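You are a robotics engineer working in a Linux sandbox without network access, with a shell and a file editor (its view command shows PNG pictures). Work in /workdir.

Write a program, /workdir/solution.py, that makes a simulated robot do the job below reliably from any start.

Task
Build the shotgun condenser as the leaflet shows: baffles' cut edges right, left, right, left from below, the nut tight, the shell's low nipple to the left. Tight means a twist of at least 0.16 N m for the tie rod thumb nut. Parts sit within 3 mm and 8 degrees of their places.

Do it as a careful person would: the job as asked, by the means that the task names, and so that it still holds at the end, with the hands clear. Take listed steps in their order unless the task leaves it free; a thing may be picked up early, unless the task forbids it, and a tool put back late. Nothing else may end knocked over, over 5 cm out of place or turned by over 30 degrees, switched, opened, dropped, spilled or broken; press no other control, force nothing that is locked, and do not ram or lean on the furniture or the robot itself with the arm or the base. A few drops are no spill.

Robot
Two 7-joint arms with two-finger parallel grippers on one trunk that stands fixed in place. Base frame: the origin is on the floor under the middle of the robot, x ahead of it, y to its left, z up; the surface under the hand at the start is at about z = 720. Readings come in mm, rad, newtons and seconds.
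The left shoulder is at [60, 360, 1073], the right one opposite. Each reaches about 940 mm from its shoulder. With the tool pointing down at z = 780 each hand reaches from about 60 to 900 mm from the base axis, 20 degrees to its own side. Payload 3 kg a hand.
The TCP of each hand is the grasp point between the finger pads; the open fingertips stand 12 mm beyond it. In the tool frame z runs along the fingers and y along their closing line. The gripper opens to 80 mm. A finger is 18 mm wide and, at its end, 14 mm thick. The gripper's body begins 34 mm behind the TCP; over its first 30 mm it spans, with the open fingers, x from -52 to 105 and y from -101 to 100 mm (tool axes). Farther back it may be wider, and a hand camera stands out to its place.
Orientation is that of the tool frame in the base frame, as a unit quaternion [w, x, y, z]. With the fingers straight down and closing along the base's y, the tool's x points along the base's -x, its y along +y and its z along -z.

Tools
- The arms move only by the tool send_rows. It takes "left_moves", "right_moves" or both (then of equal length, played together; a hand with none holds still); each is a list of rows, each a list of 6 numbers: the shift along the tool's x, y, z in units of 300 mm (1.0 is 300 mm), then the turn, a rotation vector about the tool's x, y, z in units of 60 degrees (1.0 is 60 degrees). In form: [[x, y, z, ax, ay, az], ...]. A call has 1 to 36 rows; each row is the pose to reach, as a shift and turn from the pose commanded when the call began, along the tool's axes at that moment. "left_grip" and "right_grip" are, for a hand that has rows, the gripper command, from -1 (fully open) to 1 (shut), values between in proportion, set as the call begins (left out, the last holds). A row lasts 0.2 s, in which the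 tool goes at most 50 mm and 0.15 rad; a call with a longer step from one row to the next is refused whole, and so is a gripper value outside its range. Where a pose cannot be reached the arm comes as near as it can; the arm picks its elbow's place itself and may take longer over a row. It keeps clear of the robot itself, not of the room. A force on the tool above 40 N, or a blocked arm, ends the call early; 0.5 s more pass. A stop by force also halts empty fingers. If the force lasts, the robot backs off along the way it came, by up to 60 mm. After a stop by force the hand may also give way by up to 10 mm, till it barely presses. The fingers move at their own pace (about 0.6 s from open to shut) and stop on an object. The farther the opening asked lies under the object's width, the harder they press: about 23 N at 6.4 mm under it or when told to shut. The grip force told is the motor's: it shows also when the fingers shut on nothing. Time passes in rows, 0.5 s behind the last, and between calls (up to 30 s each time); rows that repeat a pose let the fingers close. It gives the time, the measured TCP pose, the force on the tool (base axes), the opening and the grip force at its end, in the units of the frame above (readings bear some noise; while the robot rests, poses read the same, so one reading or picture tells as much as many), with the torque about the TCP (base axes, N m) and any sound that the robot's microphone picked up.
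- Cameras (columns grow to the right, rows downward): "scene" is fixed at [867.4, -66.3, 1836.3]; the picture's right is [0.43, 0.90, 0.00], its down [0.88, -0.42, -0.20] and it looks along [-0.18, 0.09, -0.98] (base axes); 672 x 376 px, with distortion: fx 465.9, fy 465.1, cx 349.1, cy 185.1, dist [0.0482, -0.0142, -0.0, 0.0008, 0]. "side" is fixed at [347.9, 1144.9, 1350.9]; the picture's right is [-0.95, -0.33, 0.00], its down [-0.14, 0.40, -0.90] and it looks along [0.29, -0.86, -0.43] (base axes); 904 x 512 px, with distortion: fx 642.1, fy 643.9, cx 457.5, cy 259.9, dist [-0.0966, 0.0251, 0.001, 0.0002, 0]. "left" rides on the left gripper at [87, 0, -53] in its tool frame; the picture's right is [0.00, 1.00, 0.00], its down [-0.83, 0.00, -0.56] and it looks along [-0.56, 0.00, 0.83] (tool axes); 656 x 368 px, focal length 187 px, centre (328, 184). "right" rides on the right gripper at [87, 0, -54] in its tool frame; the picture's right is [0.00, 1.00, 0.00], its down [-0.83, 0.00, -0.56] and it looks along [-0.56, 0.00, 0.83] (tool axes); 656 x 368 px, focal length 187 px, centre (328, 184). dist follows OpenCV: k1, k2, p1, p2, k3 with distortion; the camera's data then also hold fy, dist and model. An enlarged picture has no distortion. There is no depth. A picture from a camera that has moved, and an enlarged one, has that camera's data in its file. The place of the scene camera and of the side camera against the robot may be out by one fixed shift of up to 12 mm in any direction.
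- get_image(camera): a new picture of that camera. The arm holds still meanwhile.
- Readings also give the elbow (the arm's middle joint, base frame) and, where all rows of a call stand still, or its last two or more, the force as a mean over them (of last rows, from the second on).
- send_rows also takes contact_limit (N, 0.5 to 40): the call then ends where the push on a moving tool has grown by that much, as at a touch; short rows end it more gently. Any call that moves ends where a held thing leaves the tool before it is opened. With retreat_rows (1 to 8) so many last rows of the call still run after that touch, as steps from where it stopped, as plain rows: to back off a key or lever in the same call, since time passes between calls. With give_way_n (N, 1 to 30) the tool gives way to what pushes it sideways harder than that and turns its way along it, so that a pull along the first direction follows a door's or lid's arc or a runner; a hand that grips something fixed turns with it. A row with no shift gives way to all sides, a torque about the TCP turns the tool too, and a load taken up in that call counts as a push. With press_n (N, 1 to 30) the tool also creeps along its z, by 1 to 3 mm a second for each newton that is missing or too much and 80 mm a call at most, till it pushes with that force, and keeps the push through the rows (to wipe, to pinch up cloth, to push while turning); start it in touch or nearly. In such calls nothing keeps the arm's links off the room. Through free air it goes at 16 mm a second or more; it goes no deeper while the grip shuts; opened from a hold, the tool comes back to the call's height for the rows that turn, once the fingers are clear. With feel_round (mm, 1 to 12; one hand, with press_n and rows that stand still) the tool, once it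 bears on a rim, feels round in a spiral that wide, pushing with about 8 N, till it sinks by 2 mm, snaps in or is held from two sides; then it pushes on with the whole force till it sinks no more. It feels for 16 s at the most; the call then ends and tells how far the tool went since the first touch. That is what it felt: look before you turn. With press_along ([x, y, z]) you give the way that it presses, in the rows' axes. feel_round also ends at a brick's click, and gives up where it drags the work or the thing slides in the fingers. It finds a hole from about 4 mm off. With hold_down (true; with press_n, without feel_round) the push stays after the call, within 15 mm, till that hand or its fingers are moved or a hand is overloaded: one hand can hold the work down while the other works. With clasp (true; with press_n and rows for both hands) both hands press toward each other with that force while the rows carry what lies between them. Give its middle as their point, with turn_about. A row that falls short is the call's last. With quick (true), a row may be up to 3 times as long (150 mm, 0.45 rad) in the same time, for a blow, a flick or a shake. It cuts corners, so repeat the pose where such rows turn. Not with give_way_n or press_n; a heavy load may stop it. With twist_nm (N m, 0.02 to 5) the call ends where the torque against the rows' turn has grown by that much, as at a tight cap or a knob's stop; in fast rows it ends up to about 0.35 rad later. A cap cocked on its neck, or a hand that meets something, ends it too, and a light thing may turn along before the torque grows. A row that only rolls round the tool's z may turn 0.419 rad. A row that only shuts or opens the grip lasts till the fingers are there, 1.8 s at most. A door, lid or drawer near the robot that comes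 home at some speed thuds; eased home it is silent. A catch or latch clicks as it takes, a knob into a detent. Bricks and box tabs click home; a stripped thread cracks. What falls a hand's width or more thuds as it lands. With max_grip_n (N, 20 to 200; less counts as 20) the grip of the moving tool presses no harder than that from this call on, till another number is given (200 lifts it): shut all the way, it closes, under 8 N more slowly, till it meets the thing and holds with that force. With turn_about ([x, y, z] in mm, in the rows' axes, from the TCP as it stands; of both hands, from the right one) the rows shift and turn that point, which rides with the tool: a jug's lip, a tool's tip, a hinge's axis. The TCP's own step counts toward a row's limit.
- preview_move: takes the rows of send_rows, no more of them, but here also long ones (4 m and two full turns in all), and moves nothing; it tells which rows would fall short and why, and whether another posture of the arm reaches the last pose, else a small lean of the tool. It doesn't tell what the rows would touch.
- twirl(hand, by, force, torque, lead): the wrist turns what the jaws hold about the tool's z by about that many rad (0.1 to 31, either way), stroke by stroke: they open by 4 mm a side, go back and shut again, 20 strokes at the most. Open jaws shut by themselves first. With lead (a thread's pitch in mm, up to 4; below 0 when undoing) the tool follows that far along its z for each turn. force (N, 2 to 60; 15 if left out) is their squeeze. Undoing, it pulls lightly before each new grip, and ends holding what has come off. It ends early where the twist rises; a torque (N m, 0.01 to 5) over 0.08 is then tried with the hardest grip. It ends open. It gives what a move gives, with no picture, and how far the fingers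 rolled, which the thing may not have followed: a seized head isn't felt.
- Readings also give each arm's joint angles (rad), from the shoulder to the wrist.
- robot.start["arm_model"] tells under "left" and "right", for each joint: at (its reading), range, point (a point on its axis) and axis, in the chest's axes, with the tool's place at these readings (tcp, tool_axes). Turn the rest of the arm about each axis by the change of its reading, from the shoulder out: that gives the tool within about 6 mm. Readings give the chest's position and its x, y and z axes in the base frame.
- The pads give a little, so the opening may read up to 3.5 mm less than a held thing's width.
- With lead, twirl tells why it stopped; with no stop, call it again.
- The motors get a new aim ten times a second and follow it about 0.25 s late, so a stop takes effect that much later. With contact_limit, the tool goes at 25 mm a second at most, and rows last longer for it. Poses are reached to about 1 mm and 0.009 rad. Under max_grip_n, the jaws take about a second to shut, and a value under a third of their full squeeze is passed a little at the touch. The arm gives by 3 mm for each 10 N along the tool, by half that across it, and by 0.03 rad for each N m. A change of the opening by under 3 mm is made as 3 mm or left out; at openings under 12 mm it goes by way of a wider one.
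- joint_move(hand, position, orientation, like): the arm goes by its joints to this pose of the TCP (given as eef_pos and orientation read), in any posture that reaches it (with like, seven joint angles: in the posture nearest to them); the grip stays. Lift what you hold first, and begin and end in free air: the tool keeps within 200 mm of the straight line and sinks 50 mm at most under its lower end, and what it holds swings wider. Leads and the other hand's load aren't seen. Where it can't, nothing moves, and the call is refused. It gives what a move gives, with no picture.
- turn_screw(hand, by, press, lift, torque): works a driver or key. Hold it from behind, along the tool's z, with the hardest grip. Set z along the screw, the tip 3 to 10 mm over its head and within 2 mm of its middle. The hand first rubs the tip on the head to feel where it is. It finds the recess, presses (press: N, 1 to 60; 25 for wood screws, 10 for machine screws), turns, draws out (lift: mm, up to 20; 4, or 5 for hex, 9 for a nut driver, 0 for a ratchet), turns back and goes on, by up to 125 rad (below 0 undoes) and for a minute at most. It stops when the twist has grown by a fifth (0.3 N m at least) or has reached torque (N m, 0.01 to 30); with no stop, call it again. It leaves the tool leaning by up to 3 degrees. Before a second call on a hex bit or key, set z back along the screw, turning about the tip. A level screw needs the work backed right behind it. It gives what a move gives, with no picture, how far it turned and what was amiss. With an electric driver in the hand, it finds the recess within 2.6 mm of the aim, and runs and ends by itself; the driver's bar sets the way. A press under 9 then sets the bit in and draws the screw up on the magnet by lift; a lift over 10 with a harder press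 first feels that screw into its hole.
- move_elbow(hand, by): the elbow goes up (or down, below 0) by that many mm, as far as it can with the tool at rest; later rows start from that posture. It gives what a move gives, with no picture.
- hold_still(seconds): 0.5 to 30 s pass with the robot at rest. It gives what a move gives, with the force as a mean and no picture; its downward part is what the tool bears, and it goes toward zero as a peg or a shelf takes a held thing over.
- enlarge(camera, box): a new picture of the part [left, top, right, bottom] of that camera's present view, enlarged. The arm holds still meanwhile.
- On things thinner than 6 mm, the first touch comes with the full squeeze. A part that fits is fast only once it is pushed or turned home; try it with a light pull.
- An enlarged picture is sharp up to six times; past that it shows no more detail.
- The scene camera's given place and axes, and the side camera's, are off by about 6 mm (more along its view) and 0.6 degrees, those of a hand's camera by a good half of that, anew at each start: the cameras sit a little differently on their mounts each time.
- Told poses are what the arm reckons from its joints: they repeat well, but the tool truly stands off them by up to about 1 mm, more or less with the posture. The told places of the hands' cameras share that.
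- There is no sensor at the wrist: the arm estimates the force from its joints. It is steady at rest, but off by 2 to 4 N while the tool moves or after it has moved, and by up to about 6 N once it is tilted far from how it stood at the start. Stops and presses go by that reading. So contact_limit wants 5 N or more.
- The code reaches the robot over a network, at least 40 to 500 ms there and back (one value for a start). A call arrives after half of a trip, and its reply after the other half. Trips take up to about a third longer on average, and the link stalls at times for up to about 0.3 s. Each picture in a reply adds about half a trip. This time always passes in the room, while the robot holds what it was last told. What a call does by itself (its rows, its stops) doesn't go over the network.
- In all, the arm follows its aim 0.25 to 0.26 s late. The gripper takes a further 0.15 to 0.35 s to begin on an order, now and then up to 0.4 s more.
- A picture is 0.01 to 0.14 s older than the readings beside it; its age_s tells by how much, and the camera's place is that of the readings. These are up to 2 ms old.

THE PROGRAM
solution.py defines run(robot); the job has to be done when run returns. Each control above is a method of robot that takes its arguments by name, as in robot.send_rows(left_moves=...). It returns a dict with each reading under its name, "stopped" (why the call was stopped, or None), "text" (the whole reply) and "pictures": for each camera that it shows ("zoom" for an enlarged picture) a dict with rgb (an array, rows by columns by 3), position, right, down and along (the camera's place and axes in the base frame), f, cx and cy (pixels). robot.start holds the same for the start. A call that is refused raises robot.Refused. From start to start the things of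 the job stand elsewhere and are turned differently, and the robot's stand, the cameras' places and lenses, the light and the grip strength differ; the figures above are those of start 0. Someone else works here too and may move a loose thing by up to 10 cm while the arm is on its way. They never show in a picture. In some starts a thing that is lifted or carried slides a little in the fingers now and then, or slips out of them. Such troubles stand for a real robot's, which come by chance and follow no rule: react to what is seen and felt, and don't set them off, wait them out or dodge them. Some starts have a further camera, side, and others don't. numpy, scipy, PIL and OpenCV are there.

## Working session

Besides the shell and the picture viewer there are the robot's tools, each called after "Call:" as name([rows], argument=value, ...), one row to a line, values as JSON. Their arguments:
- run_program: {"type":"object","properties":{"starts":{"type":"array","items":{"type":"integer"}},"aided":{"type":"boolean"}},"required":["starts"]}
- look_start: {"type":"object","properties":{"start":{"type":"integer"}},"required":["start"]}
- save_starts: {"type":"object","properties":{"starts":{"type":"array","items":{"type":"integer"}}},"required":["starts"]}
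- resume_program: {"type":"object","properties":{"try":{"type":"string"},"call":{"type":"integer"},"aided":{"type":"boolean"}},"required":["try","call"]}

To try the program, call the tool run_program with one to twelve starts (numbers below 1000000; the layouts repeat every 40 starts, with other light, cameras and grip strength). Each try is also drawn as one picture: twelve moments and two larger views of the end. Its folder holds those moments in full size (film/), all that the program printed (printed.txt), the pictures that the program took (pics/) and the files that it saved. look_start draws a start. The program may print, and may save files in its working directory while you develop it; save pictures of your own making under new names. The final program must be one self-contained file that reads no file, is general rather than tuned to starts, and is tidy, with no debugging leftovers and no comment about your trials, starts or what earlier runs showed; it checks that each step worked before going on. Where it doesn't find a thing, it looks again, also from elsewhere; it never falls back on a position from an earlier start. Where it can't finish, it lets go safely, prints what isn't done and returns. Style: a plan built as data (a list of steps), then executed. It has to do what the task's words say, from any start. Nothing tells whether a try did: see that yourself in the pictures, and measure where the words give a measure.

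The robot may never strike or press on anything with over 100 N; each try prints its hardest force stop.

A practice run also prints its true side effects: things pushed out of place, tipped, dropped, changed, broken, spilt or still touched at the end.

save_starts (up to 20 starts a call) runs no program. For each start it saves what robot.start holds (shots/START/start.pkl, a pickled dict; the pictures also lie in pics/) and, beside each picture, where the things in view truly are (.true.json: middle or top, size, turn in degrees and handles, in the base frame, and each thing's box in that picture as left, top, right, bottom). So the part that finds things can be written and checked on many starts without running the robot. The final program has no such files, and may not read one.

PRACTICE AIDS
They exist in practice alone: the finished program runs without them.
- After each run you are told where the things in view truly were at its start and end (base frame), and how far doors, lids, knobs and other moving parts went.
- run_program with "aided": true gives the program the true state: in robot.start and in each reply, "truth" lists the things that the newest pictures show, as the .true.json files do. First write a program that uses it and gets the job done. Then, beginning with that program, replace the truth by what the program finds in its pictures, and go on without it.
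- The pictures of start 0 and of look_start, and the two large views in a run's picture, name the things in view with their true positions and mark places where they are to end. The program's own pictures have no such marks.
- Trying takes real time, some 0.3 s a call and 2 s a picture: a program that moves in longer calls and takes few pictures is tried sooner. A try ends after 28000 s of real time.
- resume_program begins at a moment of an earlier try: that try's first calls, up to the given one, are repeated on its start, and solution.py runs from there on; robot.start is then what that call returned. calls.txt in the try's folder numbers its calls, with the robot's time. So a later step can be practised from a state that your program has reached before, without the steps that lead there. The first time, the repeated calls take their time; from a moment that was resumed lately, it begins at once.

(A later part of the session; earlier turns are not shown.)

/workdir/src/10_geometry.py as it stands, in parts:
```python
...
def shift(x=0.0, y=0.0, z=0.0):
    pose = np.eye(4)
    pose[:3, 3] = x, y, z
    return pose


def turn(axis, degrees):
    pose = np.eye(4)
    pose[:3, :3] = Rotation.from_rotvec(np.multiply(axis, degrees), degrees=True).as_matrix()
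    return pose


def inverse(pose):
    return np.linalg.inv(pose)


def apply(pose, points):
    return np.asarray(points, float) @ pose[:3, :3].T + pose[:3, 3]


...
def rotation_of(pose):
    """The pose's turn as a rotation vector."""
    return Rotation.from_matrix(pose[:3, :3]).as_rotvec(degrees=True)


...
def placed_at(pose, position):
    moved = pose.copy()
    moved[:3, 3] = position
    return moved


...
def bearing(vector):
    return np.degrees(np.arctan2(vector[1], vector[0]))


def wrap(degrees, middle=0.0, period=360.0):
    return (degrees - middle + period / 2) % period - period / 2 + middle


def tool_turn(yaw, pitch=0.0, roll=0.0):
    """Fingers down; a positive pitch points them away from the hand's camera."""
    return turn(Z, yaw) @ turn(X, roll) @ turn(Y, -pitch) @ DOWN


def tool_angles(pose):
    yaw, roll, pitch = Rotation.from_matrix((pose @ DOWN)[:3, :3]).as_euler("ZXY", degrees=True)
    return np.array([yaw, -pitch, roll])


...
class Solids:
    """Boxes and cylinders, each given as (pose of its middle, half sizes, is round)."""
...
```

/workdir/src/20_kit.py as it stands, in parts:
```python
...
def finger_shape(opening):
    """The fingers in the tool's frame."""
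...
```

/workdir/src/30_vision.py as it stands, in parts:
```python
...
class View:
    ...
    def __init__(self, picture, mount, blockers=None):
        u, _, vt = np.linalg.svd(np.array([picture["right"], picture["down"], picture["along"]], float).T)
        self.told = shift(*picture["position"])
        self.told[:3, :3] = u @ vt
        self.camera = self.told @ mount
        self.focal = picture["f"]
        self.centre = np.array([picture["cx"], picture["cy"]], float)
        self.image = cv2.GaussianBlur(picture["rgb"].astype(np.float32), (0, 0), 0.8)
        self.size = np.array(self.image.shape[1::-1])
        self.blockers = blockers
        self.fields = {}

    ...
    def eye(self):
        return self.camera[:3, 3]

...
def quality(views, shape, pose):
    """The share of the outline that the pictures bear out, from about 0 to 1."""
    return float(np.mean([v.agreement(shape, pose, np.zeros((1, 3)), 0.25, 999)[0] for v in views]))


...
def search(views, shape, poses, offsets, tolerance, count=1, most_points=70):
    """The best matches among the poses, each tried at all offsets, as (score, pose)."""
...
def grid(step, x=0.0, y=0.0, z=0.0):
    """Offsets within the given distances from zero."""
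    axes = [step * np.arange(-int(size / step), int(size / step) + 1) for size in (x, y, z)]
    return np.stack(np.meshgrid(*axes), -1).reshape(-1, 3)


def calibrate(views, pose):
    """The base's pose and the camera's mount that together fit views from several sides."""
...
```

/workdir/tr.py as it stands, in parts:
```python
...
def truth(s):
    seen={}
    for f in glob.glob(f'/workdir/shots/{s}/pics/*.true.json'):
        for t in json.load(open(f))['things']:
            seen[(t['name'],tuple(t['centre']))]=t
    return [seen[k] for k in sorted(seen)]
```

```bash
cd /workdir; cat src/base0.py; cat t1.py t2.py; cat geo.py montage.py show.py tr.py
```

```text
import numpy as np, cv2, pickle, time
from scipy.spatial.transform import Rotation as Rot
def quat_R(q): return Rot.from_quat([q[1],q[2],q[3],q[0]]).as_matrix()
def rv(v): return Rot.from_rotvec(v).as_matrix()
DOWN=np.array([[-1.,0,0],[0,1,0],[0,0,-1]])
def ori(yaw=0,pitch=0):
    "yaw about base z (deg); pitch>0 points the fingers away from the camera side"
    return rv([0,0,np.radians(yaw)])@rv([0,-np.radians(pitch),0])@DOWN
class Arm:
    def __init__(s,robot,name):
        s.robot=robot; s.name=name; s.read(robot.start); s.cp=s.p.copy(); s.cR=s.R.copy()
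    def read(s,r):
        s.r=r; s.p=np.array(r[s.name+'_eef_pos']); s.R=quat_R(r[s.name+'_orientation'])
        s.gap=r[s.name+'_finger_gap']; s.F=np.array(r[s.name+'_force']); s.q=np.array(r[s.name+'_joint angles'])
    def rows(s,way,step=40,astep=0.13,hold=0):
        out=[]; p,R=s.cp,s.cR
        for (p1,R1) in way:
            p1=np.array(p1,float)
            w=Rot.from_matrix(R.T@R1).as_rotvec()
            n=int(max(1,np.ceil(np.linalg.norm(p1-p)/step),np.ceil(np.linalg.norm(w)/astep)))
            out+=[(p+(p1-p)*k/n,R@rv(w*k/n)) for k in range(1,n+1)]
            p,R=p1,R1
        return out+[out[-1]]*hold
    def go(s,way,step=40,astep=0.13,hold=0,grip=None,**kw):
        P=s.rows(way,step,astep,hold)
        while P:
            n=0
            while n<min(36,len(P)) and np.linalg.norm(Rot.from_matrix(s.cR.T@P[n][1]).as_rotvec())<2.6: n+=1
            C,P=P[:n],P[n:]
            rows=[list(s.cR.T@(p-s.cp)/300)+list(Rot.from_matrix(s.cR.T@R).as_rotvec()/np.radians(60)) for p,R in C]
            a={s.name+'_moves':[[float(x) for x in r] for r in rows]}
            if grip is not None: a[s.name+'_grip']=float(grip)
            r=s.robot.send_rows(**a,**kw); s.read(r); s.cp,s.cR=C[-1]
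            if r['stopped']:
                print('stopped',r['stopped']); s.cp=s.p.copy(); s.cR=s.R.copy(); break
        return r
def project(pic,P):
    d=np.asarray(P,float)-pic['position']; z=d@pic['along']
    return np.stack([pic['cx']+pic['f']*(d@pic['right'])/z,pic['cy']+pic['f']*(d@pic['down'])/z],-1)
def zoom(robot,arm,P,mag=6):
    pic=arm.r['pictures'].get(arm.name) or robot.get_image(camera=arm.name)['pictures'][arm.name]
    u,v=project(pic,P); w,h=656/mag/2,368/mag/2
    u=min(max(u,w),656-w); v=min(max(v,h),368-h)
    return robot.enlarge(camera=arm.name,box=[u-w,v-h,u+w,v+h])['pictures']['zoom']
def G(gap): return 1-gap/40
def settle(a,p,R,tol=0.12,**kw):
    p=np.array(p,float)
    r=a.go([(p,R)],hold=1,**kw)
    for i in range(3):
        e=p-a.p
        if np.linalg.norm(e)<tol or r['stopped']: break
        r=a.go([(a.cp+e,a.cR)],hold=1)
        print('   settle',e.round(2),'->',(p-a.p).round(2))
    return r
def szoom(robot,cam,P,mag=6):
    pic=robot.start['pictures'][cam]; H,W=pic['rgb'].shape[:2]
    u,v=project(pic,P); w,h=W/mag/2,H/mag/2
    u=min(max(u,w),W-w); v=min(max(v,h),H-h)
    return robot.enlarge(camera=cam,box=[u-w,v-h,u+w,v+h])['pictures']['zoom']
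import pickle,time
exec(''.join(open(f'src/{n}.py').read() for n in('10_geometry','20_kit','30_vision')))
np.set_printoptions(precision=2,suppress=True,linewidth=150)
L=pickle.load(open('runs/005_start1/log.pkl','rb'))
for p0 in ((635,-45,732),(640,-41,734),(630,-49,729)):
    t=time.time()
    V=[View(L[i][-1],np.eye(4)) for i in range(0,16,2)]
    P,M=calibrate(V,shift(*p0))
    print(P[:3,3],rotation_of(P),M[:3,3],rotation_of(M),[round(quality([v],BASE,P),2) for v in V],time.time()-t)
# base search in the start pictures
from tr import truth
for s in range(0,30,3):
    d=pickle.load(open(f'shots/{s}/start.pkl','rb')); v=View(d['pictures']['right'],np.eye(4))
    sh=[t for t in truth(s) if t['name']=='brass tube sheet'][0]; B=np.array(sh['centre'][:2])+[60,190]
    t=time.time()
    m=search([v],BASE,[shift(x,y,732) for x in (550,670,790) for y in (-160,-40,80)],grid(2.5,60,60),2.5,count=2,most_points=120)
    print(s,[(round(a,2),(p[:2,3]-B).round().tolist()) for a,p in m[:4]],round(time.time()-t,2))
import pickle,time
exec(''.join(open(f'src/{n}.py').read() for n in('10_geometry','20_kit','30_vision')))
np.set_printoptions(precision=2,suppress=True,linewidth=150)
L=pickle.load(open('runs/005_start1/log.pkl','rb'))
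for l in L[0:30:3]:
    v=View(l[-1],np.eye(4)); T=shift(*l[2]); T[:3,:3]=l[3]; c=inverse(T)@v.told
    print(c[:3,3],rotation_of(c),end=' | ')
V=[View(L[i][-1],np.eye(4)) for i in range(0,16,2)]
P,M=calibrate(V,shift(635,-45,732))
print()
for v in V:
    Q=refine([v],BASE,P,[2,2,2,.01,.01,3],reach=1); print(Q[:3,3]-P[:3,3],rotation_of(Q)[2].round(2))
import numpy as np, cv2, pickle
from scipy.spatial.transform import Rotation as Rot
from scipy.ndimage import map_coordinates, gaussian_filter
def rv(v): return Rot.from_rotvec(v).as_matrix()
class View:
    def __init__(s,pic):
        s.C0=np.array(pic['position'],float); A=np.array([pic['right'],pic['down'],pic['along']],float)
        u,_,vt=np.linalg.svd(A); s.A0=u@vt
        s.f=pic['f']; s.c=np.array([pic['cx'],pic['cy']]); s.rgb=pic['rgb']
        s.im=cv2.GaussianBlur(s.rgb.astype(np.float32),(0,0),0.8); s.set(np.zeros(6))
    def set(s,d):
        s.C=s.C0+s.A0.T@d[:3]; s.A=rv(d[3:]/100).T@s.A0; return s
    def proj(s,P):
        d=(np.asarray(P,float)-s.C)@s.A.T; return s.c+s.f*d[...,:2]/d[...,2:]
    def ray(s,uv):
        d=np.append((np.array(uv,float)-s.c)/s.f,1)@s.A; return d/np.linalg.norm(d)
    def hit(s,uv,z):
        d=s.ray(uv); return s.C+d*(z-s.C[2])/d[2]
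def ring(c,r,n=60,a0=0,a1=2*np.pi):
    a=np.linspace(a0,a1,n,endpoint=False); return np.asarray(c,float)+r*np.stack([np.cos(a),np.sin(a),0*a],1)
def arc(v,c,r,near=True,half=1.3,n=40):
    a=np.arctan2(v.C[1]-c[1],v.C[0]-c[0])+(0 if near else np.pi); return ring(c,r,n,a-half,a+half)
def seg(a,b,n=30): return np.linspace(np.asarray(a,float),np.asarray(b,float),n)
def sides(v,a,b,r,n=30,r2=None):
    a=np.asarray(a,float);b=np.asarray(b,float); u=(b-a)/np.linalg.norm(b-a); w=v.C-a; w=w-u*(w@u); d=np.linalg.norm(w); w/=d; t=np.cross(u,w)
    r2=r if r2 is None else r2
    return [seg(a+r*(w*r/d+k*t*np.sqrt(1-(r/d)**2)),b+r2*(w*r2/d+k*t*np.sqrt(1-(r2/d)**2)),n) for k in(-1,1)]
def pn(v,curves):
    P=[v.proj(c) for c in curves]; T=np.concatenate([np.gradient(p,axis=0) for p in P]); T/=np.linalg.norm(T,axis=1,keepdims=True)+1e-9
    return np.concatenate(P),np.stack([T[:,1],-T[:,0]],1)
def edges(v,P,N,reach):
    t=np.arange(-reach-1,reach+1.01,0.5); Q=(P[:,None]+N[:,None]*t[:,None]).astype(np.float32)
    Tn=np.stack([-N[:,1],N[:,0]],1).astype(np.float32)[:,None]
    S=sum(cv2.remap(v.im,Q[...,0]+k*Tn[...,0],Q[...,1]+k*Tn[...,1],cv2.INTER_LINEAR,borderMode=cv2.BORDER_REPLICATE) for k in(-1,0,1))/3
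    G=np.linalg.norm(S[:,2:]-S[:,:-2],axis=2); t=t[1:-1]
    pk=(G[:,1:-1]>=G[:,2:])&(G[:,1:-1]>G[:,:-2])
    sc=pk*np.minimum(G[:,1:-1],15)*np.exp(-0.5*(t[1:-1]/reach*1.5)**2)
    k=sc.argmax(1)+1; i=np.arange(len(P)); a,b,c=G[i,k-1],G[i,k],G[i,k+1]
    off=t[k]+0.25*(a-c)/np.minimum(a-2*b+c,-1e-6)
    h,w=v.im.shape[:2]; ok=(P[:,0]>2)&(P[:,0]<w-3)&(P[:,1]>2)&(P[:,1]<h-3)&(sc.max(1)>0)
    return np.where(ok,off,0),np.clip((b-2)/6,0,1)*ok
def fit(views,model,x,sig,reaches=(12,8,5,3,2,2)):
    x=np.array(x,float); x0=x.copy(); sig=np.array(sig,float); free=np.nonzero(sig>0)[0]
    for reach in reaches:
        T=[]
        for i,v in enumerate(views):
            P,N=pn(v,model(x,i,v)); o,w=edges(v,P,N,reach); T.append((P+N*o[:,None],N,w))
        Q,N,W=[np.concatenate(a) for a in zip(*T)]
        res=lambda x:((np.concatenate([v.proj(np.concatenate(model(x,i,v))) for i,v in enumerate(views)])-Q)*N).sum(1)
        r=res(x); J=np.stack([(res(x+1e-3*np.eye(len(x))[k])-r)/1e-3 for k in free],1); d=np.zeros(len(free))
        for it in range(8):
            e=r+J@d; w=W/(1+(e/(reach/4))**2)**2
            H=(J.T*w)@J/4+np.diag(1/sig[free]**2); d=-np.linalg.solve(H,(J.T*w)@r/4+(x-x0)[free]/sig[free]**2)
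        x[free]+=d
    e=res(x); sd=np.zeros(len(x)); sd[free]=np.sqrt(np.diag(np.linalg.inv(H)))
    return x,sd,(np.mean(W*(abs(e)<1)),np.median(abs(e[W>0.5])))
def draw(v,curves,k=1):
    im=cv2.resize(v.rgb[:,:,::-1],None,fx=k,fy=k,interpolation=cv2.INTER_CUBIC).copy()
    for p in v.proj(np.concatenate(curves)):
        if abs(p).max()<5000: cv2.circle(im,(int((p[0]+.5)*k*8-4),int((p[1]+.5)*k*8-4)),6,(255,0,0),-1,cv2.LINE_AA,3)
    return im
def tri(vs,uvs):
    A=0;b=0
    for v,uv in zip(vs,uvs):
        d=v.ray(uv); M=np.eye(3)-np.outer(d,d); A=A+M; b=b+M@v.C
    return np.linalg.solve(A,b)
import sys,cv2,numpy as np
def montage(files,cols,out,scale=1.0,labels=None):
    ims=[cv2.imread(f) if isinstance(f,str) else f for f in files]
    h=max(i.shape[0] for i in ims); w=max(i.shape[1] for i in ims)
    rows=(len(ims)+cols-1)//cols
    M=np.zeros((rows*h,cols*w,3),np.uint8)
    for k,i in enumerate(ims):
        r,c=divmod(k,cols); M[r*h:r*h+i.shape[0],c*w:c*w+i.shape[1]]=i
        if labels: cv2.putText(M,str(labels[k]),(c*w+4,r*h+18),0,0.6,(0,0,255),2)
    if scale!=1: M=cv2.resize(M,None,fx=scale,fy=scale,interpolation=cv2.INTER_AREA if scale<1 else cv2.INTER_CUBIC)
    cv2.imwrite(out,M)
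import sys,glob,pickle
from montage import *
d=sys.argv[1] if sys.argv[1]!='-' else sorted(glob.glob('runs/*'))[-1]
L=pickle.load(open(d+'/log.pkl','rb'))
k=eval(sys.argv[2]) if len(sys.argv)>2 else range(len(L))
cols=int(sys.argv[3]) if len(sys.argv)>3 else 4
montage([L[i][-1]['rgb'][:,:,::-1] for i in k],cols,'v/a.png',scale=float(sys.argv[4]) if len(sys.argv)>4 else 0.7,labels=[f'{i} {L[i][0]}' for i in k])
import json,glob,pickle
def truth(s):
    seen={}
    for f in glob.glob(f'/workdir/shots/{s}/pics/*.true.json'):
        for t in json.load(open(f))['things']:
            seen[(t['name'],tuple(t['centre']))]=t
    return [seen[k] for k in sorted(seen)]
```

```bash
cd /workdir; python3 -c "
from tr import truth
for t in truth(1): print(t)
"; ls shots/1/pics start0/pics pics; ls runs/006_start1 runs/006_start1/pics | head -40
```

```text
{'name': 'brass spacer', 'centre': [529.0, 305.0, 739.0], 'size': [16.0, 16.0, 15.0], 'yaw': 21.0, 'tilt': 0, 'foot_top_z': [732.0, 747.0], 'box': [331, 76, 342, 88]}
{'name': 'brass spacer', 'centre': [557.0, 147.0, 739.0], 'size': [16.0, 16.0, 15.0], 'yaw': 30.0, 'tilt': 0, 'foot_top_z': [732.0, 747.0], 'box': [227, 97, 240, 109]}
{'name': 'brass spacer', 'centre': [563.0, 69.0, 739.0], 'size': [16.0, 16.0, 15.0], 'yaw': -80.0, 'tilt': 0, 'foot_top_z': [732.0, 747.0], 'box': [177, 102, 193, 114]}
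{'name': 'brass spacer', 'centre': [627.0, 287.0, 739.0], 'size': [16.0, 16.0, 15.0], 'yaw': 1.0, 'tilt': 0, 'foot_top_z': [732.0, 747.0], 'box': [321, 140, 329, 151]}
{'name': 'brass spacer', 'centre': [660.0, 391.0, 727.0], 'size': [16.0, 16.0, 15.0], 'yaw': 177.0, 'tilt': 90, 'foot_top_z': [717.0, 737.0], 'box': [375, 155, 385, 163]}
{'name': 'brass tube sheet', 'centre': [575.0, -235.0, 747.0], 'size': [50.0, 50.0, 6.0], 'yaw': -90.0, 'tilt': 0, 'foot_top_z': [744.0, 750.0], 'box': [0, 110, 15, 134]}
{'name': 'condenser shell', 'centre': [873.0, -269.0, 747.0], 'size': [104.0, 54.0, 104.0], 'yaw': -88.0, 'tilt': 90, 'foot_top_z': [700.0, 794.0], 'box': [67, 219, 128, 264]}
{'name': 'cut baffle', 'centre': [635.0, 84.0, 745.0], 'size': [38.0, 50.0, 2.0], 'yaw': 90.0, 'tilt': 0, 'foot_top_z': [744.0, 746.0], 'box': [197, 138, 225, 164]}
{'name': 'cut baffle', 'centre': [635.0, 176.0, 745.0], 'size': [38.0, 50.0, 2.0], 'yaw': -90.0, 'tilt': 0, 'foot_top_z': [744.0, 746.0], 'box': [248, 137, 273, 164]}
{'name': 'cut baffle', 'centre': [635.0, 244.0, 745.0], 'size': [38.0, 50.0, 2.0], 'yaw': 90.0, 'tilt': 0, 'foot_top_z': [744.0, 746.0], 'box': [290, 137, 312, 164]}
{'name': 'cut baffle', 'centre': [635.0, 336.0, 745.0], 'size': [38.0, 50.0, 2.0], 'yaw': -90.0, 'tilt': 0, 'foot_top_z': [744.0, 746.0], 'box': [341, 137, 364, 164]}
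{'name': 'inlet cone', 'centre': [500.0, -350.0, 766.0], 'size': [59.0, 59.0, 68.0], 'yaw': -142.0, 'tilt': 0, 'foot_top_z': [732.0, 800.0]}
{'name': 'vapour tube', 'centre': [715.0, 135.0, 783.0], 'size': [13.0, 13.0, 103.0], 'yaw': -90.0, 'tilt': 0, 'foot_top_z': [732.0, 835.0], 'box': [226, 182, 255, 224]}
{'name': 'vapour tube', 'centre': [715.0, 195.0, 783.0], 'size': [13.0, 13.0, 103.0], 'yaw': -90.0, 'tilt': 0, 'foot_top_z': [732.0, 835.0], 'box': [264, 182, 284, 223]}
{'name': 'vapour tube', 'centre': [715.0, 255.0, 783.0], 'size': [13.0, 13.0, 103.0], 'yaw': -90.0, 'tilt': 0, 'foot_top_z': [732.0, 835.0], 'box': [301, 182, 313, 223]}
{'name': 'vapour tube', 'centre': [715.0, 315.0, 783.0], 'size': [13.0, 13.0, 103.0], 'yaw': -90.0, 'tilt': 0, 'foot_top_z': [732.0, 835.0], 'box': [336, 182, 346, 223]}
pics:

shots/1/pics:
000_left.json
000_left.png
000_left.true.json
000_right.json
000_right.png
000_right.true.json
000_scene.json
000_scene.png
000_scene.true.json
000_side.json
000_side.png
000_side.true.json

start0/pics:
000_left.json
000_left.png
000_right.json
000_right.png
000_scene.json
000_scene.png
000_side.json
000_side.png
runs/006_start1:
calls.txt
film
film.png
log.pkl
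pics
printed.txt
solution.py

runs/006_start1/pics:
000_left.json
000_left.png
000_right.json
000_right.png
000_scene.json
000_scene.png
000_side.json
000_side.png
009_left.json
009_left.png
010_zoom.json
010_zoom.png
019_left.json
019_left.png
021_zoom.json
021_zoom.png
023_right.json
023_right.png
024_zoom.json
024_zoom.png
039_left.json
039_left.png
040_zoom.json
040_zoom.png
059_left.json
059_left.png
061_zoom.json
061_zoom.png
080_left.json
080_left.png
```

View /workdir/start0/pics/000_scene.png

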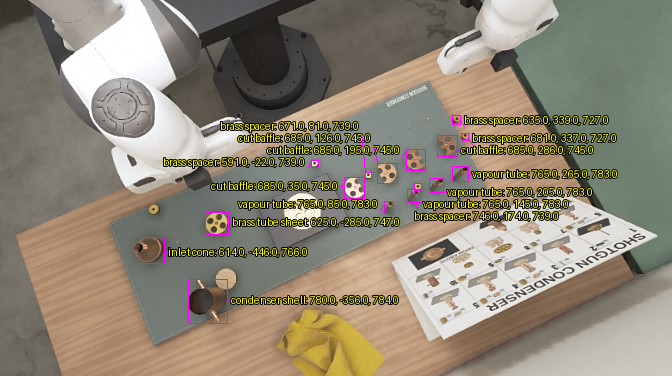

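View /workdir/start0/pics/000_left.png

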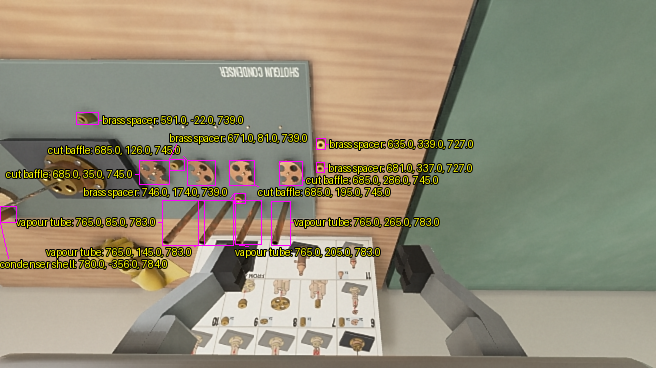

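```bash
cd /workdir; python3 - <<'E'
import pickle,numpy as np
d=pickle.load(open('shots/1/start.pkl','rb'))
print(d.keys()); print(d['arm_model']['left'])
for s in range(0,30,2):
    d=pickle.load(open(f'shots/{s}/start.pkl','rb'))
    print(s,d['left_eef_pos'],d['right_eef_pos'],d['left_orientation'],d['right_orientation'],d['chest position'], d['pictures']['left']['f'],d['pictures']['right']['f'], d['pictures']['left']['rgb'].shape)
E
cat runs/006_start1/calls.txt | head -20; cat runs/006_start1/pics/010_zoom.json; nproc
```

```text
dict_keys(['stopped', 'text', 'clock', 'left_eef_pos', 'left_orientation', 'left_force', 'left_moment', 'left_finger_gap', 'left_finger_force', 'left_joint angles', 'left_elbow', 'right_eef_pos', 'right_orientation', 'right_force', 'right_moment', 'right_finger_gap', 'right_finger_force', 'right_joint angles', 'right_elbow', 'chest position', 'chest axes', 'pictures', 'arm_model'])
{'at': [0.09268, 0.03491, 0.04346, 2.23734, -0.00262, 0.86917, 0.13736], 'range': [[-2.86234, 2.86234], [-1.72788, 1.72788], [-2.86234, 2.86234], [0.10472, 3.03687], [-2.86234, 2.86234], [-0.57596, 3.12414], [-3.64774, 2.07694]], 'point': [[60.0, 360.0, 0.0], [60.0, 360.0, 0.0], [71.0, 359.0, 315.8], [152.7, 347.8, 312.9], [496.0, 300.4, 128.2], [496.0, 300.4, 128.2], [583.2, 288.4, 21.2]], 'axis': [[0.0, 0.0, -1.0], [0.0926, 0.9957, 0.0], [-0.0347, 0.0032, -0.9994], [0.1358, 0.9907, -0.0015], [-0.7568, 0.1047, 0.6452], [0.1374, 0.9905, 0.0005], [-0.0003, -0.0004, 1.0]], 'slides': [False, False, False, False, False, False, False], 'tcp': [583.2, 288.4, -78.8], 'tool_axes': [[-1.0, 0.0004, -0.0003], [0.0004, 1.0, 0.0004], [0.0003, 0.0004, -1.0]]}
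0 [599.2, 349.5, 983.5] [584.1, -212.9, 1030.2] [0.001, -0.001, 1.0, 0.0] [0.0, 0.0, 1.0, 0.0] [0.1, -0.1, 1073.0] 186.7 186.7 (368, 656, 3)
2 [529.8, 397.3, 1037.1] [406.4, -57.8, 1073.9] [0.0, 0.0, 1.0, 0.0] [0.0, 0.0, 1.0, 0.0] [-0.0, -0.2, 1072.9] 186.7 186.7 (368, 656, 3)
4 [474.9, 221.0, 1051.1] [572.4, -219.3, 1060.8] [0.0, 0.0, 1.0, 0.0] [0.0, 0.0, 1.0, 0.0] [0.2, -0.2, 1072.9] 186.7 186.7 (368, 656, 3)
6 [448.7, 361.2, 1008.7] [589.2, -112.1, 1040.6] [0.0, 0.002, 1.0, 0.0] [0.0, 0.0, 1.0, 0.0] [-0.1, 0.0, 1073.0] 186.7 186.7 (368, 656, 3)
8 [484.7, 293.5, 1066.8] [665.2, -128.4, 1061.5] [0.0, 0.0, 1.0, 0.0] [0.0, 0.0, 1.0, 0.0] [0.1, -0.1, 1073.1] 186.7 186.7 (368, 656, 3)
10 [564.9, 288.4, 1021.4] [547.9, -160.8, 1030.9] [0.0, 0.0, 1.0, 0.0] [0.0, 0.0, 1.0, 0.0] [-0.1, -0.2, 1073.1] 186.7 186.7 (368, 656, 3)
12 [528.6, 379.3, 1059.2] [598.6, -126.7, 991.3] [0.0, -0.001, 1.0, 0.0] [0.0, 0.0, 1.0, 0.0] [0.0, -0.1, 1073.0] 186.7 186.7 (368, 656, 3)
14 [482.9, 343.2, 1008.2] [407.8, -45.6, 1063.1] [0.0, 0.0, 1.0, -0.001] [0.0, 0.0, 1.0, 0.0] [0.4, -0.1, 1072.8] 186.7 186.7 (368, 656, 3)
16 [463.6, 274.1, 1086.1] [604.9, -202.7, 983.4] [0.0, 0.0, 1.0, 0.0] [0.0, 0.0, 1.0, 0.0] [0.2, 0.2, 1072.9] 186.7 186.7 (368, 656, 3)
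18 [465.6, 215.5, 1074.4] [635.4, -261.6, 1069.1] [0.0, 0.0, 1.0, 0.0] [0.0, 0.0, 1.0, 0.0] [-0.1, -0.0, 1073.1] 186.7 186.7 (368, 656, 3)
20 [471.3, 361.0, 1054.2] [538.2, -132.9, 1062.0] [0.0, -0.002, 1.0, 0.0] [0.0, 0.0, 1.0, 0.0] [-0.1, 0.1, 1073.0] 186.7 186.7 (368, 656, 3)
22 [479.8, 352.6, 1040.9] [479.9, -72.5, 987.3] [0.0, -0.001, 1.0, 0.0] [0.0, 0.0, 1.0, 0.0] [0.1, -0.1, 1073.1] 186.7 186.7 (368, 656, 3)
24 [499.4, 242.2, 1057.1] [463.1, -258.2, 989.6] [0.0, -0.001, 1.0, 0.0] [0.0, -0.001, 1.0, 0.0] [-0.1, 0.1, 1073.0] 186.7 186.7 (368, 656, 3)
26 [514.1, 350.4, 1044.0] [480.0, -70.6, 1005.5] [0.0, 0.0, 1.0, 0.0] [0.0, -0.001, 1.0, 0.0] [0.0, 0.0, 1073.0] 186.7 186.7 (368, 656, 3)
28 [470.6, 249.6, 1059.2] [638.7, -206.5, 1058.7] [0.0, 0.0, 1.0, 0.0] [0.0, 0.0, 1.0, 0.0] [0.0, 0.0, 1073.0] 186.7 186.7 (368, 656, 3)
1 4.5 s send_rows
2 7.1 s send_rows
3 9.1 s send_rows
4 10.2 s send_rows
5 11.3 s send_rows
6 12.3 s send_rows
7 12.5 s get_image
8 12.8 s enlarge
9 14.1 s send_rows
10 15.6 s send_rows
11 18.6 s send_rows
12 20.3 s send_rows
13 21.4 s send_rows
14 22.4 s send_rows
15 23.5 s send_rows
16 23.7 s get_image
17 23.9 s enlarge
18 26.8 s send_rows
19 27.0 s get_image
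20 27.2 s enlarge
{"position": [628.2, 135.5, 884.9], "right": [-0.0018, 1.0, 0.0019], "down": [0.8296, 0.0005, 0.5584], "along": [0.5584, 0.0026, -0.8296], "f": 560.0, "cx": 332.6, "cy": -91.1, "age_s": 0.043}2
```

```bash
cd /workdir; df -h . | tail -1
python3 - <<'E'
import re
p='src/30_vision.py'; s=open(p).read()
old=s[s.index('class View:'):s.index('        self.focal = picture["f"]')]
new='''def told_pose(picture):
    """The camera's pose as the picture gives it."""
    u, _, vt = np.linalg.svd(np.array([picture["right"], picture["down"], picture["along"]], float).T)
    pose = shift(*picture["position"])
    pose[:3, :3] = u @ vt
    return pose


class View:
    """A picture and its camera in the station's frame; mount corrects the camera's told pose."""

    def __init__(self, picture, station, mount, blockers=None):
        self.told = inverse(station) @ told_pose(picture)
        self.camera = self.told @ mount
'''
s=s.replace(old,new); open(p,'w').write(s)
E
cat > src/40_hand.py <<'E'
# ---------------------------------------------------------------- the hands

SHOULDERS = {"left": (60, 360, 1073), "right": (60, -360, 1073)}
EASIEST_YAW = {"left": -45, "right": 45}
WRIST_REACH, WRIST_BACK, WRIST_OFFSET, WRIST_YAW_RANGE = 719.0, 207.0, 88.0, 150.0
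FULL_OPENING = 80.0


class Mishap(Exception):
    """Something did not go as planned; the step is to be tried again."""


class Hand:
    """An arm with its gripper and camera. Its poses are given in the station's frame."""

    def __init__(self, robot, side):
        self.robot, self.side = robot, side
        self.station, self.mount, self.calibrated = np.eye(4), np.eye(4), False
        self.read(robot.start)
        self.aim = self.measured
        self.lens = robot.start["pictures"][side]
        self.camera_in_tool = inverse(self.measured) @ told_pose(self.lens)

    def read(self, reply):
        w, *xyz = reply[f"{self.side}_orientation"]
        self.measured = shift(*reply[f"{self.side}_eef_pos"])
        self.measured[:3, :3] = Rotation.from_quat([*xyz, w]).as_matrix()
        self.gap = reply[f"{self.side}_finger_gap"]
        self.reply = reply

    def follow(self, reply, aim=None):
        """Takes in a reply; the aim is kept only where the arm has got there."""
        self.read(reply)
        miss = None if aim is None or reply["stopped"] else inverse(aim) @ self.measured
        arrived = miss is not None and np.linalg.norm(miss[:3, 3]) < 1.8 and np.linalg.norm(rotation_of(miss)) < 1
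        self.aim = aim if arrived else self.measured

    @property
    def pose(self):
        return inverse(self.station) @ self.aim

    @property
    def shoulder(self):
        return apply(inverse(self.station), SHOULDERS[self.side])

    def heading(self, position):
        return bearing(position - self.shoulder)

    def yaw_strain(self, pose):
        return wrap(tool_angles(pose)[0] - self.heading(pose[:3, 3]) - EASIEST_YAW[self.side])

    def coordinates(self, pose):
        """Position, yaw, pitch and roll, with the yaw counted within the wrist's range."""
        angles = tool_angles(pose)
        angles[0] = wrap(angles[0], self.heading(pose[:3, 3]) + EASIEST_YAW[self.side])
        return np.r_[pose[:3, 3], angles]

    def reach_left(self, pose):
        """How much farther the arm could stretch at this pose."""
        flange = apply(pose, -WRIST_BACK * Z) - self.shoulder
        along = flange @ pose[:3, 2]
        return WRIST_REACH - np.hypot(along, np.linalg.norm(flange - along * pose[:3, 2]) - WRIST_OFFSET)

    def reaches(self, pose):
        return self.reach_left(pose) > 2 and abs(self.yaw_strain(pose)) < WRIST_YAW_RANGE

    def path(self, poses, step, step_angle=7.3):
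        """Poses in small steps from the present one through the given ones."""
        corners, steps = [self.coordinates(p) for p in (self.pose, *poses)], []
        for a, b in zip(corners, corners[1:]):
            count = max(np.linalg.norm(b[:3] - a[:3]) / step, np.linalg.norm(b[3:] - a[3:]) / step_angle)
            steps += list(np.linspace(a, b, int(count + 0.999) + 1 if count > 0.5 else 2)[1:])
        return [shift(*c[:3]) @ tool_turn(*c[3:]) for c in steps]

    def rows(self, poses):
        changes = [inverse(self.pose) @ pose for pose in poses]
        return [np.r_[change[:3, 3] / 300, rotation_of(change) / 60].tolist() for change in changes]

    def move(self, *poses, step=45.0, opening=None, feel=None):
        """Goes through the poses. With feel, a touch of that many N ends the move and is reported."""
        options = {} if feel is None else {"contact_limit": feel}
        if opening is not None:
            options[f"{self.side}_grip"] = 1 - 2 * opening / FULL_OPENING
        ahead = self.path(poses, step)
        while ahead:
            rows = list(itertools.takewhile(lambda row: np.linalg.norm(row[3:]) < 2.6, self.rows(ahead[:36])))
            reply = self.robot.send_rows(**{f"{self.side}_moves": rows}, **options)
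            self.follow(reply, self.station @ ahead[len(rows) - 1])
            ahead = ahead[len(rows):]
            if reply["stopped"]:
                if feel is None or "left the tool" in reply["stopped"]:
                    raise Mishap(reply["stopped"])
                return True
        return False

    def grip(self, opening):
        self.move(self.pose, opening=opening)

    def solids(self):
        return (finger_shape(self.gap).solids + PALM.solids).at(self.pose)

    def look(self, points, blockers):
        """A picture, enlarged as far as it still shows the points."""
        size = np.array(self.lens["rgb"].shape[1::-1], float)
        local = apply(inverse(self.pose @ self.camera_in_tool @ self.mount), points)
        pixels = (self.lens["cx"], self.lens["cy"]) + self.lens["f"] * local[:, :2] / np.maximum(local[:, 2:], 20)
        low, high = np.clip([pixels.min(0), pixels.max(0)], 0, size)
        half = size / 2 * np.clip(max((high - low) / size), 1 / 6, 0.99)
        middle = np.clip((low + high) / 2, half, size - half)
        reply = self.robot.enlarge(camera=self.side, box=[*(middle - half).tolist(), *(middle + half).tolist()])
        fingers = finger_shape(self.gap).solids.at(self.pose)
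        return View(reply["pictures"]["zoom"], self.station, self.mount, blockers + fingers)

E
cat > src/dev_log.py <<'E'
import pickle, time
np.set_printoptions(precision=2, suppress=True, linewidth=170)
LOG = []; NOTES = open("notes.txt", "w"); TAG = [""]; CLOCK = [0.0]; CALLS = [0]
def note(*a):
    print("%6.1f c%d p%d" % (CLOCK[0], CALLS[0], len(LOG) - 1), *[round(float(x), 2) if isinstance(x, (float, np.floating)) else x for x in a], file=NOTES, flush=True)
def show(p): return np.r_[p[:3, 3], rotation_of(p)].round(1)
_look = Hand.look
def _logged(self, points, blockers, *a, **k):
    v = _look(self, points, blockers, *a, **k)
    LOG.append(dict(tag=TAG[0], side=self.side, station=self.station, mount=self.mount, pose=self.pose, gap=self.gap, blockers=v.blockers.members, extra={}))
    pickle.dump(LOG, open("log.pkl", "wb"))
    return v
Hand.look = _logged
class Spy:
    def __init__(s, r): s.r = r; s.start = r.start; s.Refused = r.Refused
    def __getattr__(s, n):
        f = getattr(s.r, n)
        def g(**k):
            r = f(**k); CALLS[0] += 1; CLOCK[0] = r.get("clock") or CLOCK[0]
            if r.get("stopped"): note("STOP", n, r["stopped"][:70])
            return r
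        return g
E
cat > src/exp_survey.py <<'E'
def cell(x0,x1,y0,y1,z1=40):
    return np.array(list(itertools.product((x0,x1),(y0,y1),(-12,z1))),float)
def run(robot):
    robot=Spy(robot); t0=time.time(); note('wall',t0)
    H={s:Hand(robot,s) for s in SHOULDERS}; R,L=H['right'],H['left']; none=Solids([])
    v=View(robot.start['pictures']['right'],np.eye(4),np.eye(4))
    m=search([v],BASE,[shift(x,y,732) for x in (550,670,790) for y in (-160,-40,80)],grid(2.5,60,60),2.5,count=2,most_points=120)
    note(m[0][0],show(m[0][1])); rough=m[0][1]
    for h,side in((R,-1),(L,1)):
        h.station=rough; views=[]; hd=h.heading(np.zeros(3)); u=lambda a:apply(turn(Z,a),X)
        for yaw,pitch,back in((65*side,0,60),(0,-30,130),(-65*side,0,60),(0,25,50)):
            p=-back*u(hd)-(30*u(hd+yaw) if yaw else 0)+200*Z
            T=shift(*p)@tool_turn(hd+yaw,pitch); note('reach',h.reach_left(T))
            if not views: h.move(placed_at(T,[*p[:2],260]),T)
            else: h.move(T)
            TAG[0]='cal'; views.append(h.look(cell(-65,65,-95,95,20),none))
        t=time.time(); P,M=calibrate(views,np.eye(4)); note(h.side,show(h.station@P),show(M),[round(quality([v],BASE,P),2) for v in views],time.time()-t)
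        h.station=h.station@P; h.mount=M; rough=h.station
        for k,(x,y) in enumerate(((-50,230*side),(60,330*side))):
            h.move(shift(x,y,300)@tool_turn(0,-20*k)); TAG[0]='scan%d'%k
            for x0 in ((-200,-30) if side>0 else (-200,-30,140)):
                for y0 in (-60,230):
                    h.look(cell(x0-15,x0+185,side*(y0-15),side*(y0+305)),none)
        if side>0:
            r=robot.enlarge(camera='left',box=[300,50,400,250]); z=r['pictures']['zoom']; note(z['rgb'].shape,z['f'])
            r=robot.enlarge(camera='left',box=[250,50,400,200]); z=r['pictures']['zoom']; note(z['rgb'].shape,z['f'])
        else: h.move(inverse(h.station)@shift(380,-450,1050)@tool_turn(0))
    note('wall',time.time()-t0)
E
cat > build.py <<'E'
import sys,glob,re
parts=sorted(glob.glob('src/[0-9]*.py'))
text='\n'.join(open(p).read().rstrip('\n')+'\n\n' for p in parts).rstrip('\n')+'\n'
if sys.argv[1:]==['final']:
    text=''.join(l for l in text.splitlines(True) if not l.rstrip().endswith('#dev'))
else:
    for n in ['dev_log']+sys.argv[1:]: text+='\n'+open(f'src/{n}.py').read()
open('solution.py','w').write(text); compile(text,'solution.py','exec'); print(len(text.splitlines()),'lines')
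E
python3 build.py exp_survey
```

```text
/dev/vda        252G  1.7G   80G   3% /
665 lines
```

Call:
run_program(starts=[4,16,23,19])

```text
start 4: the program ran to its end; ended at 35 s after 43 calls; force stops 0; side effects: none; picture: runs/009_start4/film.png
truly, at the start (base frame, mm): vapour tube middle [715.0, 315.0, 783.0], turned -90.0 degrees; vapour tube middle [715.0, 255.0, 783.0], turned -90.0 degrees; vapour tube middle [715.0, 195.0, 783.0], turned -90.0 degrees; vapour tube middle [715.0, 135.0, 783.0], turned -90.0 degrees; brass spacer middle [564.0, 384.0, 727.0], turned 3.0 degrees; cut baffle middle [635.0, 336.0, 745.0], turned -90.0 degrees; brass spacer middle [564.0, 299.0, 739.0], turned -84.0 degrees; cut baffle middle [635.0, 245.0, 745.0], turned 90.0 degrees; brass spacer middle [494.0, 340.0, 739.0], turned 47.0 degrees; cut baffle middle [635.0, 176.0, 745.0], turned -90.0 degrees; brass spacer middle [596.0, 132.0, 739.0], turned 117.0 degrees; cut baffle middle [635.0, 85.0, 745.0], turned 90.0 degrees; brass spacer middle [543.0, -65.0, 739.0], turned 150.0 degrees; brass tube sheet middle [575.0, -235.0, 747.0], turned -90.0 degrees; condenser shell middle [844.0, -288.0, 747.0], turned 87.0 degrees; inlet cone middle [722.0, -420.0, 766.0], turned -95.0 degrees
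truly, at the end (base frame, mm): vapour tube middle [715.0, 315.0, 783.0], turned -90.0 degrees; vapour tube middle [715.0, 255.0, 783.0], turned -90.0 degrees; vapour tube middle [715.0, 195.0, 783.0], turned -90.0 degrees; vapour tube middle [715.0, 135.0, 783.0], turned -90.0 degrees; brass spacer middle [564.0, 384.0, 727.0], turned 3.0 degrees; cut baffle middle [635.0, 336.0, 745.0], turned -90.0 degrees; brass spacer middle [564.0, 299.0, 739.0], turned -84.0 degrees; cut baffle middle [635.0, 245.0, 745.0], turned 90.0 degrees; brass spacer middle [494.0, 340.0, 739.0], turned 47.0 degrees; cut baffle middle [635.0, 176.0, 745.0], turned -90.0 degrees; brass spacer middle [596.0, 132.0, 739.0], turned 117.0 degrees; cut baffle middle [635.0, 85.0, 745.0], turned 90.0 degrees; brass spacer middle [543.0, -65.0, 739.0], turned 150.0 degrees; brass tube sheet middle [575.0, -235.0, 747.0], turned -90.0 degrees; condenser shell middle [844.0, -288.0, 747.0], turned 87.0 degrees; inlet cone middle [722.0, -420.0, 766.0], turned -95.0 degrees

start 16: the program ran to its end; ended at 41 s after 43 calls; force stops 0; side effects: none; picture: runs/009_start16/film.png
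truly, at the start (base frame, mm): vapour tube middle [815.0, 265.0, 783.0], turned -90.0 degrees; vapour tube middle [815.0, 205.0, 783.0], turned -90.0 degrees; vapour tube middle [815.0, 145.0, 783.0], turned -90.0 degrees; vapour tube middle [815.0, 85.0, 783.0], turned -90.0 degrees; brass spacer middle [617.0, 299.0, 739.0], turned -90.0 degrees; cut baffle middle [735.0, 286.0, 745.0], turned -90.0 degrees; brass spacer middle [628.0, 166.0, 739.0], turned -113.0 degrees; cut baffle middle [735.0, 195.0, 745.0], turned 90.0 degrees; brass spacer middle [657.0, 336.0, 727.0], turned 38.0 degrees; cut baffle middle [735.0, 126.0, 745.0], turned -90.0 degrees; brass spacer middle [651.0, -29.0, 739.0], turned -88.0 degrees; cut baffle middle [735.0, 35.0, 745.0], turned 90.0 degrees; brass spacer middle [631.0, 44.0, 739.0], turned -109.0 degrees; brass tube sheet middle [675.0, -285.0, 747.0], turned -90.0 degrees; condenser shell middle [800.0, -315.0, 784.0], turned -90.0 degrees; inlet cone middle [888.0, -403.0, 761.0], turned -93.0 degrees
truly, at the end (base frame, mm): vapour tube middle [815.0, 265.0, 783.0], turned -90.0 degrees; vapour tube middle [815.0, 205.0, 783.0], turned -90.0 degrees; vapour tube middle [815.0, 145.0, 783.0], turned -90.0 degrees; vapour tube middle [815.0, 85.0, 783.0], turned -90.0 degrees; brass spacer middle [617.0, 299.0, 739.0], turned -90.0 degrees; cut baffle middle [735.0, 286.0, 745.0], turned -90.0 degrees; brass spacer middle [628.0, 166.0, 739.0], turned -113.0 degrees; cut baffle middle [735.0, 195.0, 745.0], turned 90.0 degrees; brass spacer middle [657.0, 336.0, 727.0], turned 38.0 degrees; cut baffle middle [735.0, 126.0, 745.0], turned -90.0 degrees; brass spacer middle [651.0, -29.0, 739.0], turned -88.0 degrees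; cut baffle middle [735.0, 35.0, 745.0], turned 90.0 degrees; brass spacer middle [631.0, 44.0, 739.0], turned -109.0 degrees; brass tube sheet middle [675.0, -285.0, 747.0], turned -90.0 degrees; condenser shell middle [800.0, -315.0, 784.0], turned -90.0 degrees; inlet cone middle [888.0, -403.0, 761.0], turned -93.0 degrees

start 23: the program ran to its end; ended at 41 s after 43 calls; force stops 0; side effects: none; picture: runs/009_start23/film.png
truly, at the start (base frame, mm): vapour tube middle [865.0, 365.0, 783.0], turned -90.0 degrees; vapour tube middle [865.0, 305.0, 783.0], turned -90.0 degrees; vapour tube middle [865.0, 245.0, 783.0], turned -90.0 degrees; vapour tube middle [865.0, 185.0, 783.0], turned -90.0 degrees; brass spacer middle [684.0, 402.0, 739.0], turned -169.0 degrees; cut baffle middle [785.0, 386.0, 745.0], turned -90.0 degrees; brass spacer middle [677.0, 219.0, 739.0], turned 33.0 degrees; cut baffle middle [785.0, 294.0, 745.0], turned 90.0 degrees; brass spacer middle [641.0, 445.0, 727.0], turned 71.0 degrees; cut baffle middle [785.0, 226.0, 745.0], turned -90.0 degrees; brass spacer middle [689.0, 124.0, 739.0], turned -14.0 degrees; cut baffle middle [785.0, 134.0, 745.0], turned 90.0 degrees; brass spacer middle [683.0, 81.0, 739.0], turned -84.0 degrees; brass tube sheet middle [725.0, -185.0, 747.0], turned -90.0 degrees; condenser shell middle [801.0, -280.0, 784.0], turned 176.0 degrees; inlet cone middle [643.0, -290.0, 766.0], turned 4.0 degrees
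truly, at the end (base frame, mm): vapour tube middle [865.0, 365.0, 783.0], turned -90.0 degrees; vapour tube middle [865.0, 305.0, 783.0], turned -90.0 degrees; vapour tube middle [865.0, 245.0, 783.0], turned -90.0 degrees; vapour tube middle [865.0, 185.0, 783.0], turned -90.0 degrees; brass spacer middle [684.0, 402.0, 739.0], turned -169.0 degrees; cut baffle middle [785.0, 386.0, 745.0], turned -90.0 degrees; brass spacer middle [677.0, 219.0, 739.0], turned 33.0 degrees; cut baffle middle [785.0, 294.0, 745.0], turned 90.0 degrees; brass spacer middle [641.0, 445.0, 727.0], turned 71.0 degrees; cut baffle middle [785.0, 226.0, 745.0], turned -90.0 degrees; brass spacer middle [689.0, 124.0, 739.0], turned -14.0 degrees; cut baffle middle [785.0, 134.0, 745.0], turned 90.0 degrees; brass spacer middle [683.0, 81.0, 739.0], turned -84.0 degrees; brass tube sheet middle [725.0, -185.0, 747.0], turned -90.0 degrees; condenser shell middle [801.0, -280.0, 784.0], turned 176.0 degrees; inlet cone middle [643.0, -290.0, 766.0], turned 4.0 degrees

start 19: the program ran to its end; ended at 46 s after 43 calls; force stops 0; side effects: none; picture: runs/009_start19/film.png
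truly, at the start (base frame, mm): vapour tube middle [815.0, 265.0, 783.0], turned -90.0 degrees; vapour tube middle [815.0, 205.0, 783.0], turned -90.0 degrees; vapour tube middle [815.0, 145.0, 783.0], turned -90.0 degrees; vapour tube middle [815.0, 85.0, 783.0], turned -90.0 degrees; brass spacer middle [729.0, 346.0, 727.0], turned -177.0 degrees; cut baffle middle [735.0, 286.0, 745.0], turned -90.0 degrees; brass spacer middle [585.0, 182.0, 739.0], turned -121.0 degrees; cut baffle middle [735.0, 195.0, 745.0], turned 90.0 degrees; brass spacer middle [634.0, 320.0, 739.0], turned -173.0 degrees; cut baffle middle [735.0, 126.0, 745.0], turned -90.0 degrees; brass spacer middle [649.0, 25.0, 739.0], turned 39.0 degrees; cut baffle middle [735.0, 35.0, 745.0], turned 90.0 degrees; brass spacer middle [729.0, 81.0, 739.0], turned -10.0 degrees; brass tube sheet middle [675.0, -285.0, 747.0], turned -90.0 degrees; condenser shell middle [800.0, -315.0, 784.0], turned -90.0 degrees; inlet cone middle [726.0, -483.0, 766.0], turned -146.0 degrees
truly, at the end (base frame, mm): vapour tube middle [815.0, 265.0, 783.0], turned -90.0 degrees; vapour tube middle [815.0, 205.0, 783.0], turned -90.0 degrees; vapour tube middle [815.0, 145.0, 783.0], turned -90.0 degrees; vapour tube middle [815.0, 85.0, 783.0], turned -90.0 degrees; brass spacer middle [729.0, 346.0, 727.0], turned -177.0 degrees; cut baffle middle [735.0, 286.0, 745.0], turned -90.0 degrees; brass spacer middle [585.0, 182.0, 739.0], turned -121.0 degrees; cut baffle middle [735.0, 195.0, 745.0], turned 90.0 degrees; brass spacer middle [634.0, 320.0, 739.0], turned -173.0 degrees; cut baffle middle [735.0, 126.0, 745.0], turned -90.0 degrees; brass spacer middle [649.0, 25.0, 739.0], turned 39.0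 degrees; cut baffle middle [735.0, 35.0, 745.0], turned 90.0 degrees; brass spacer middle [729.0, 81.0, 739.0], turned -10.0 degrees; brass tube sheet middle [675.0, -285.0, 747.0], turned -90.0 degrees; condenser shell middle [800.0, -315.0, 784.0], turned -90.0 degrees; inlet cone middle [726.0, -483.0, 766.0], turned -146.0 degrees
```

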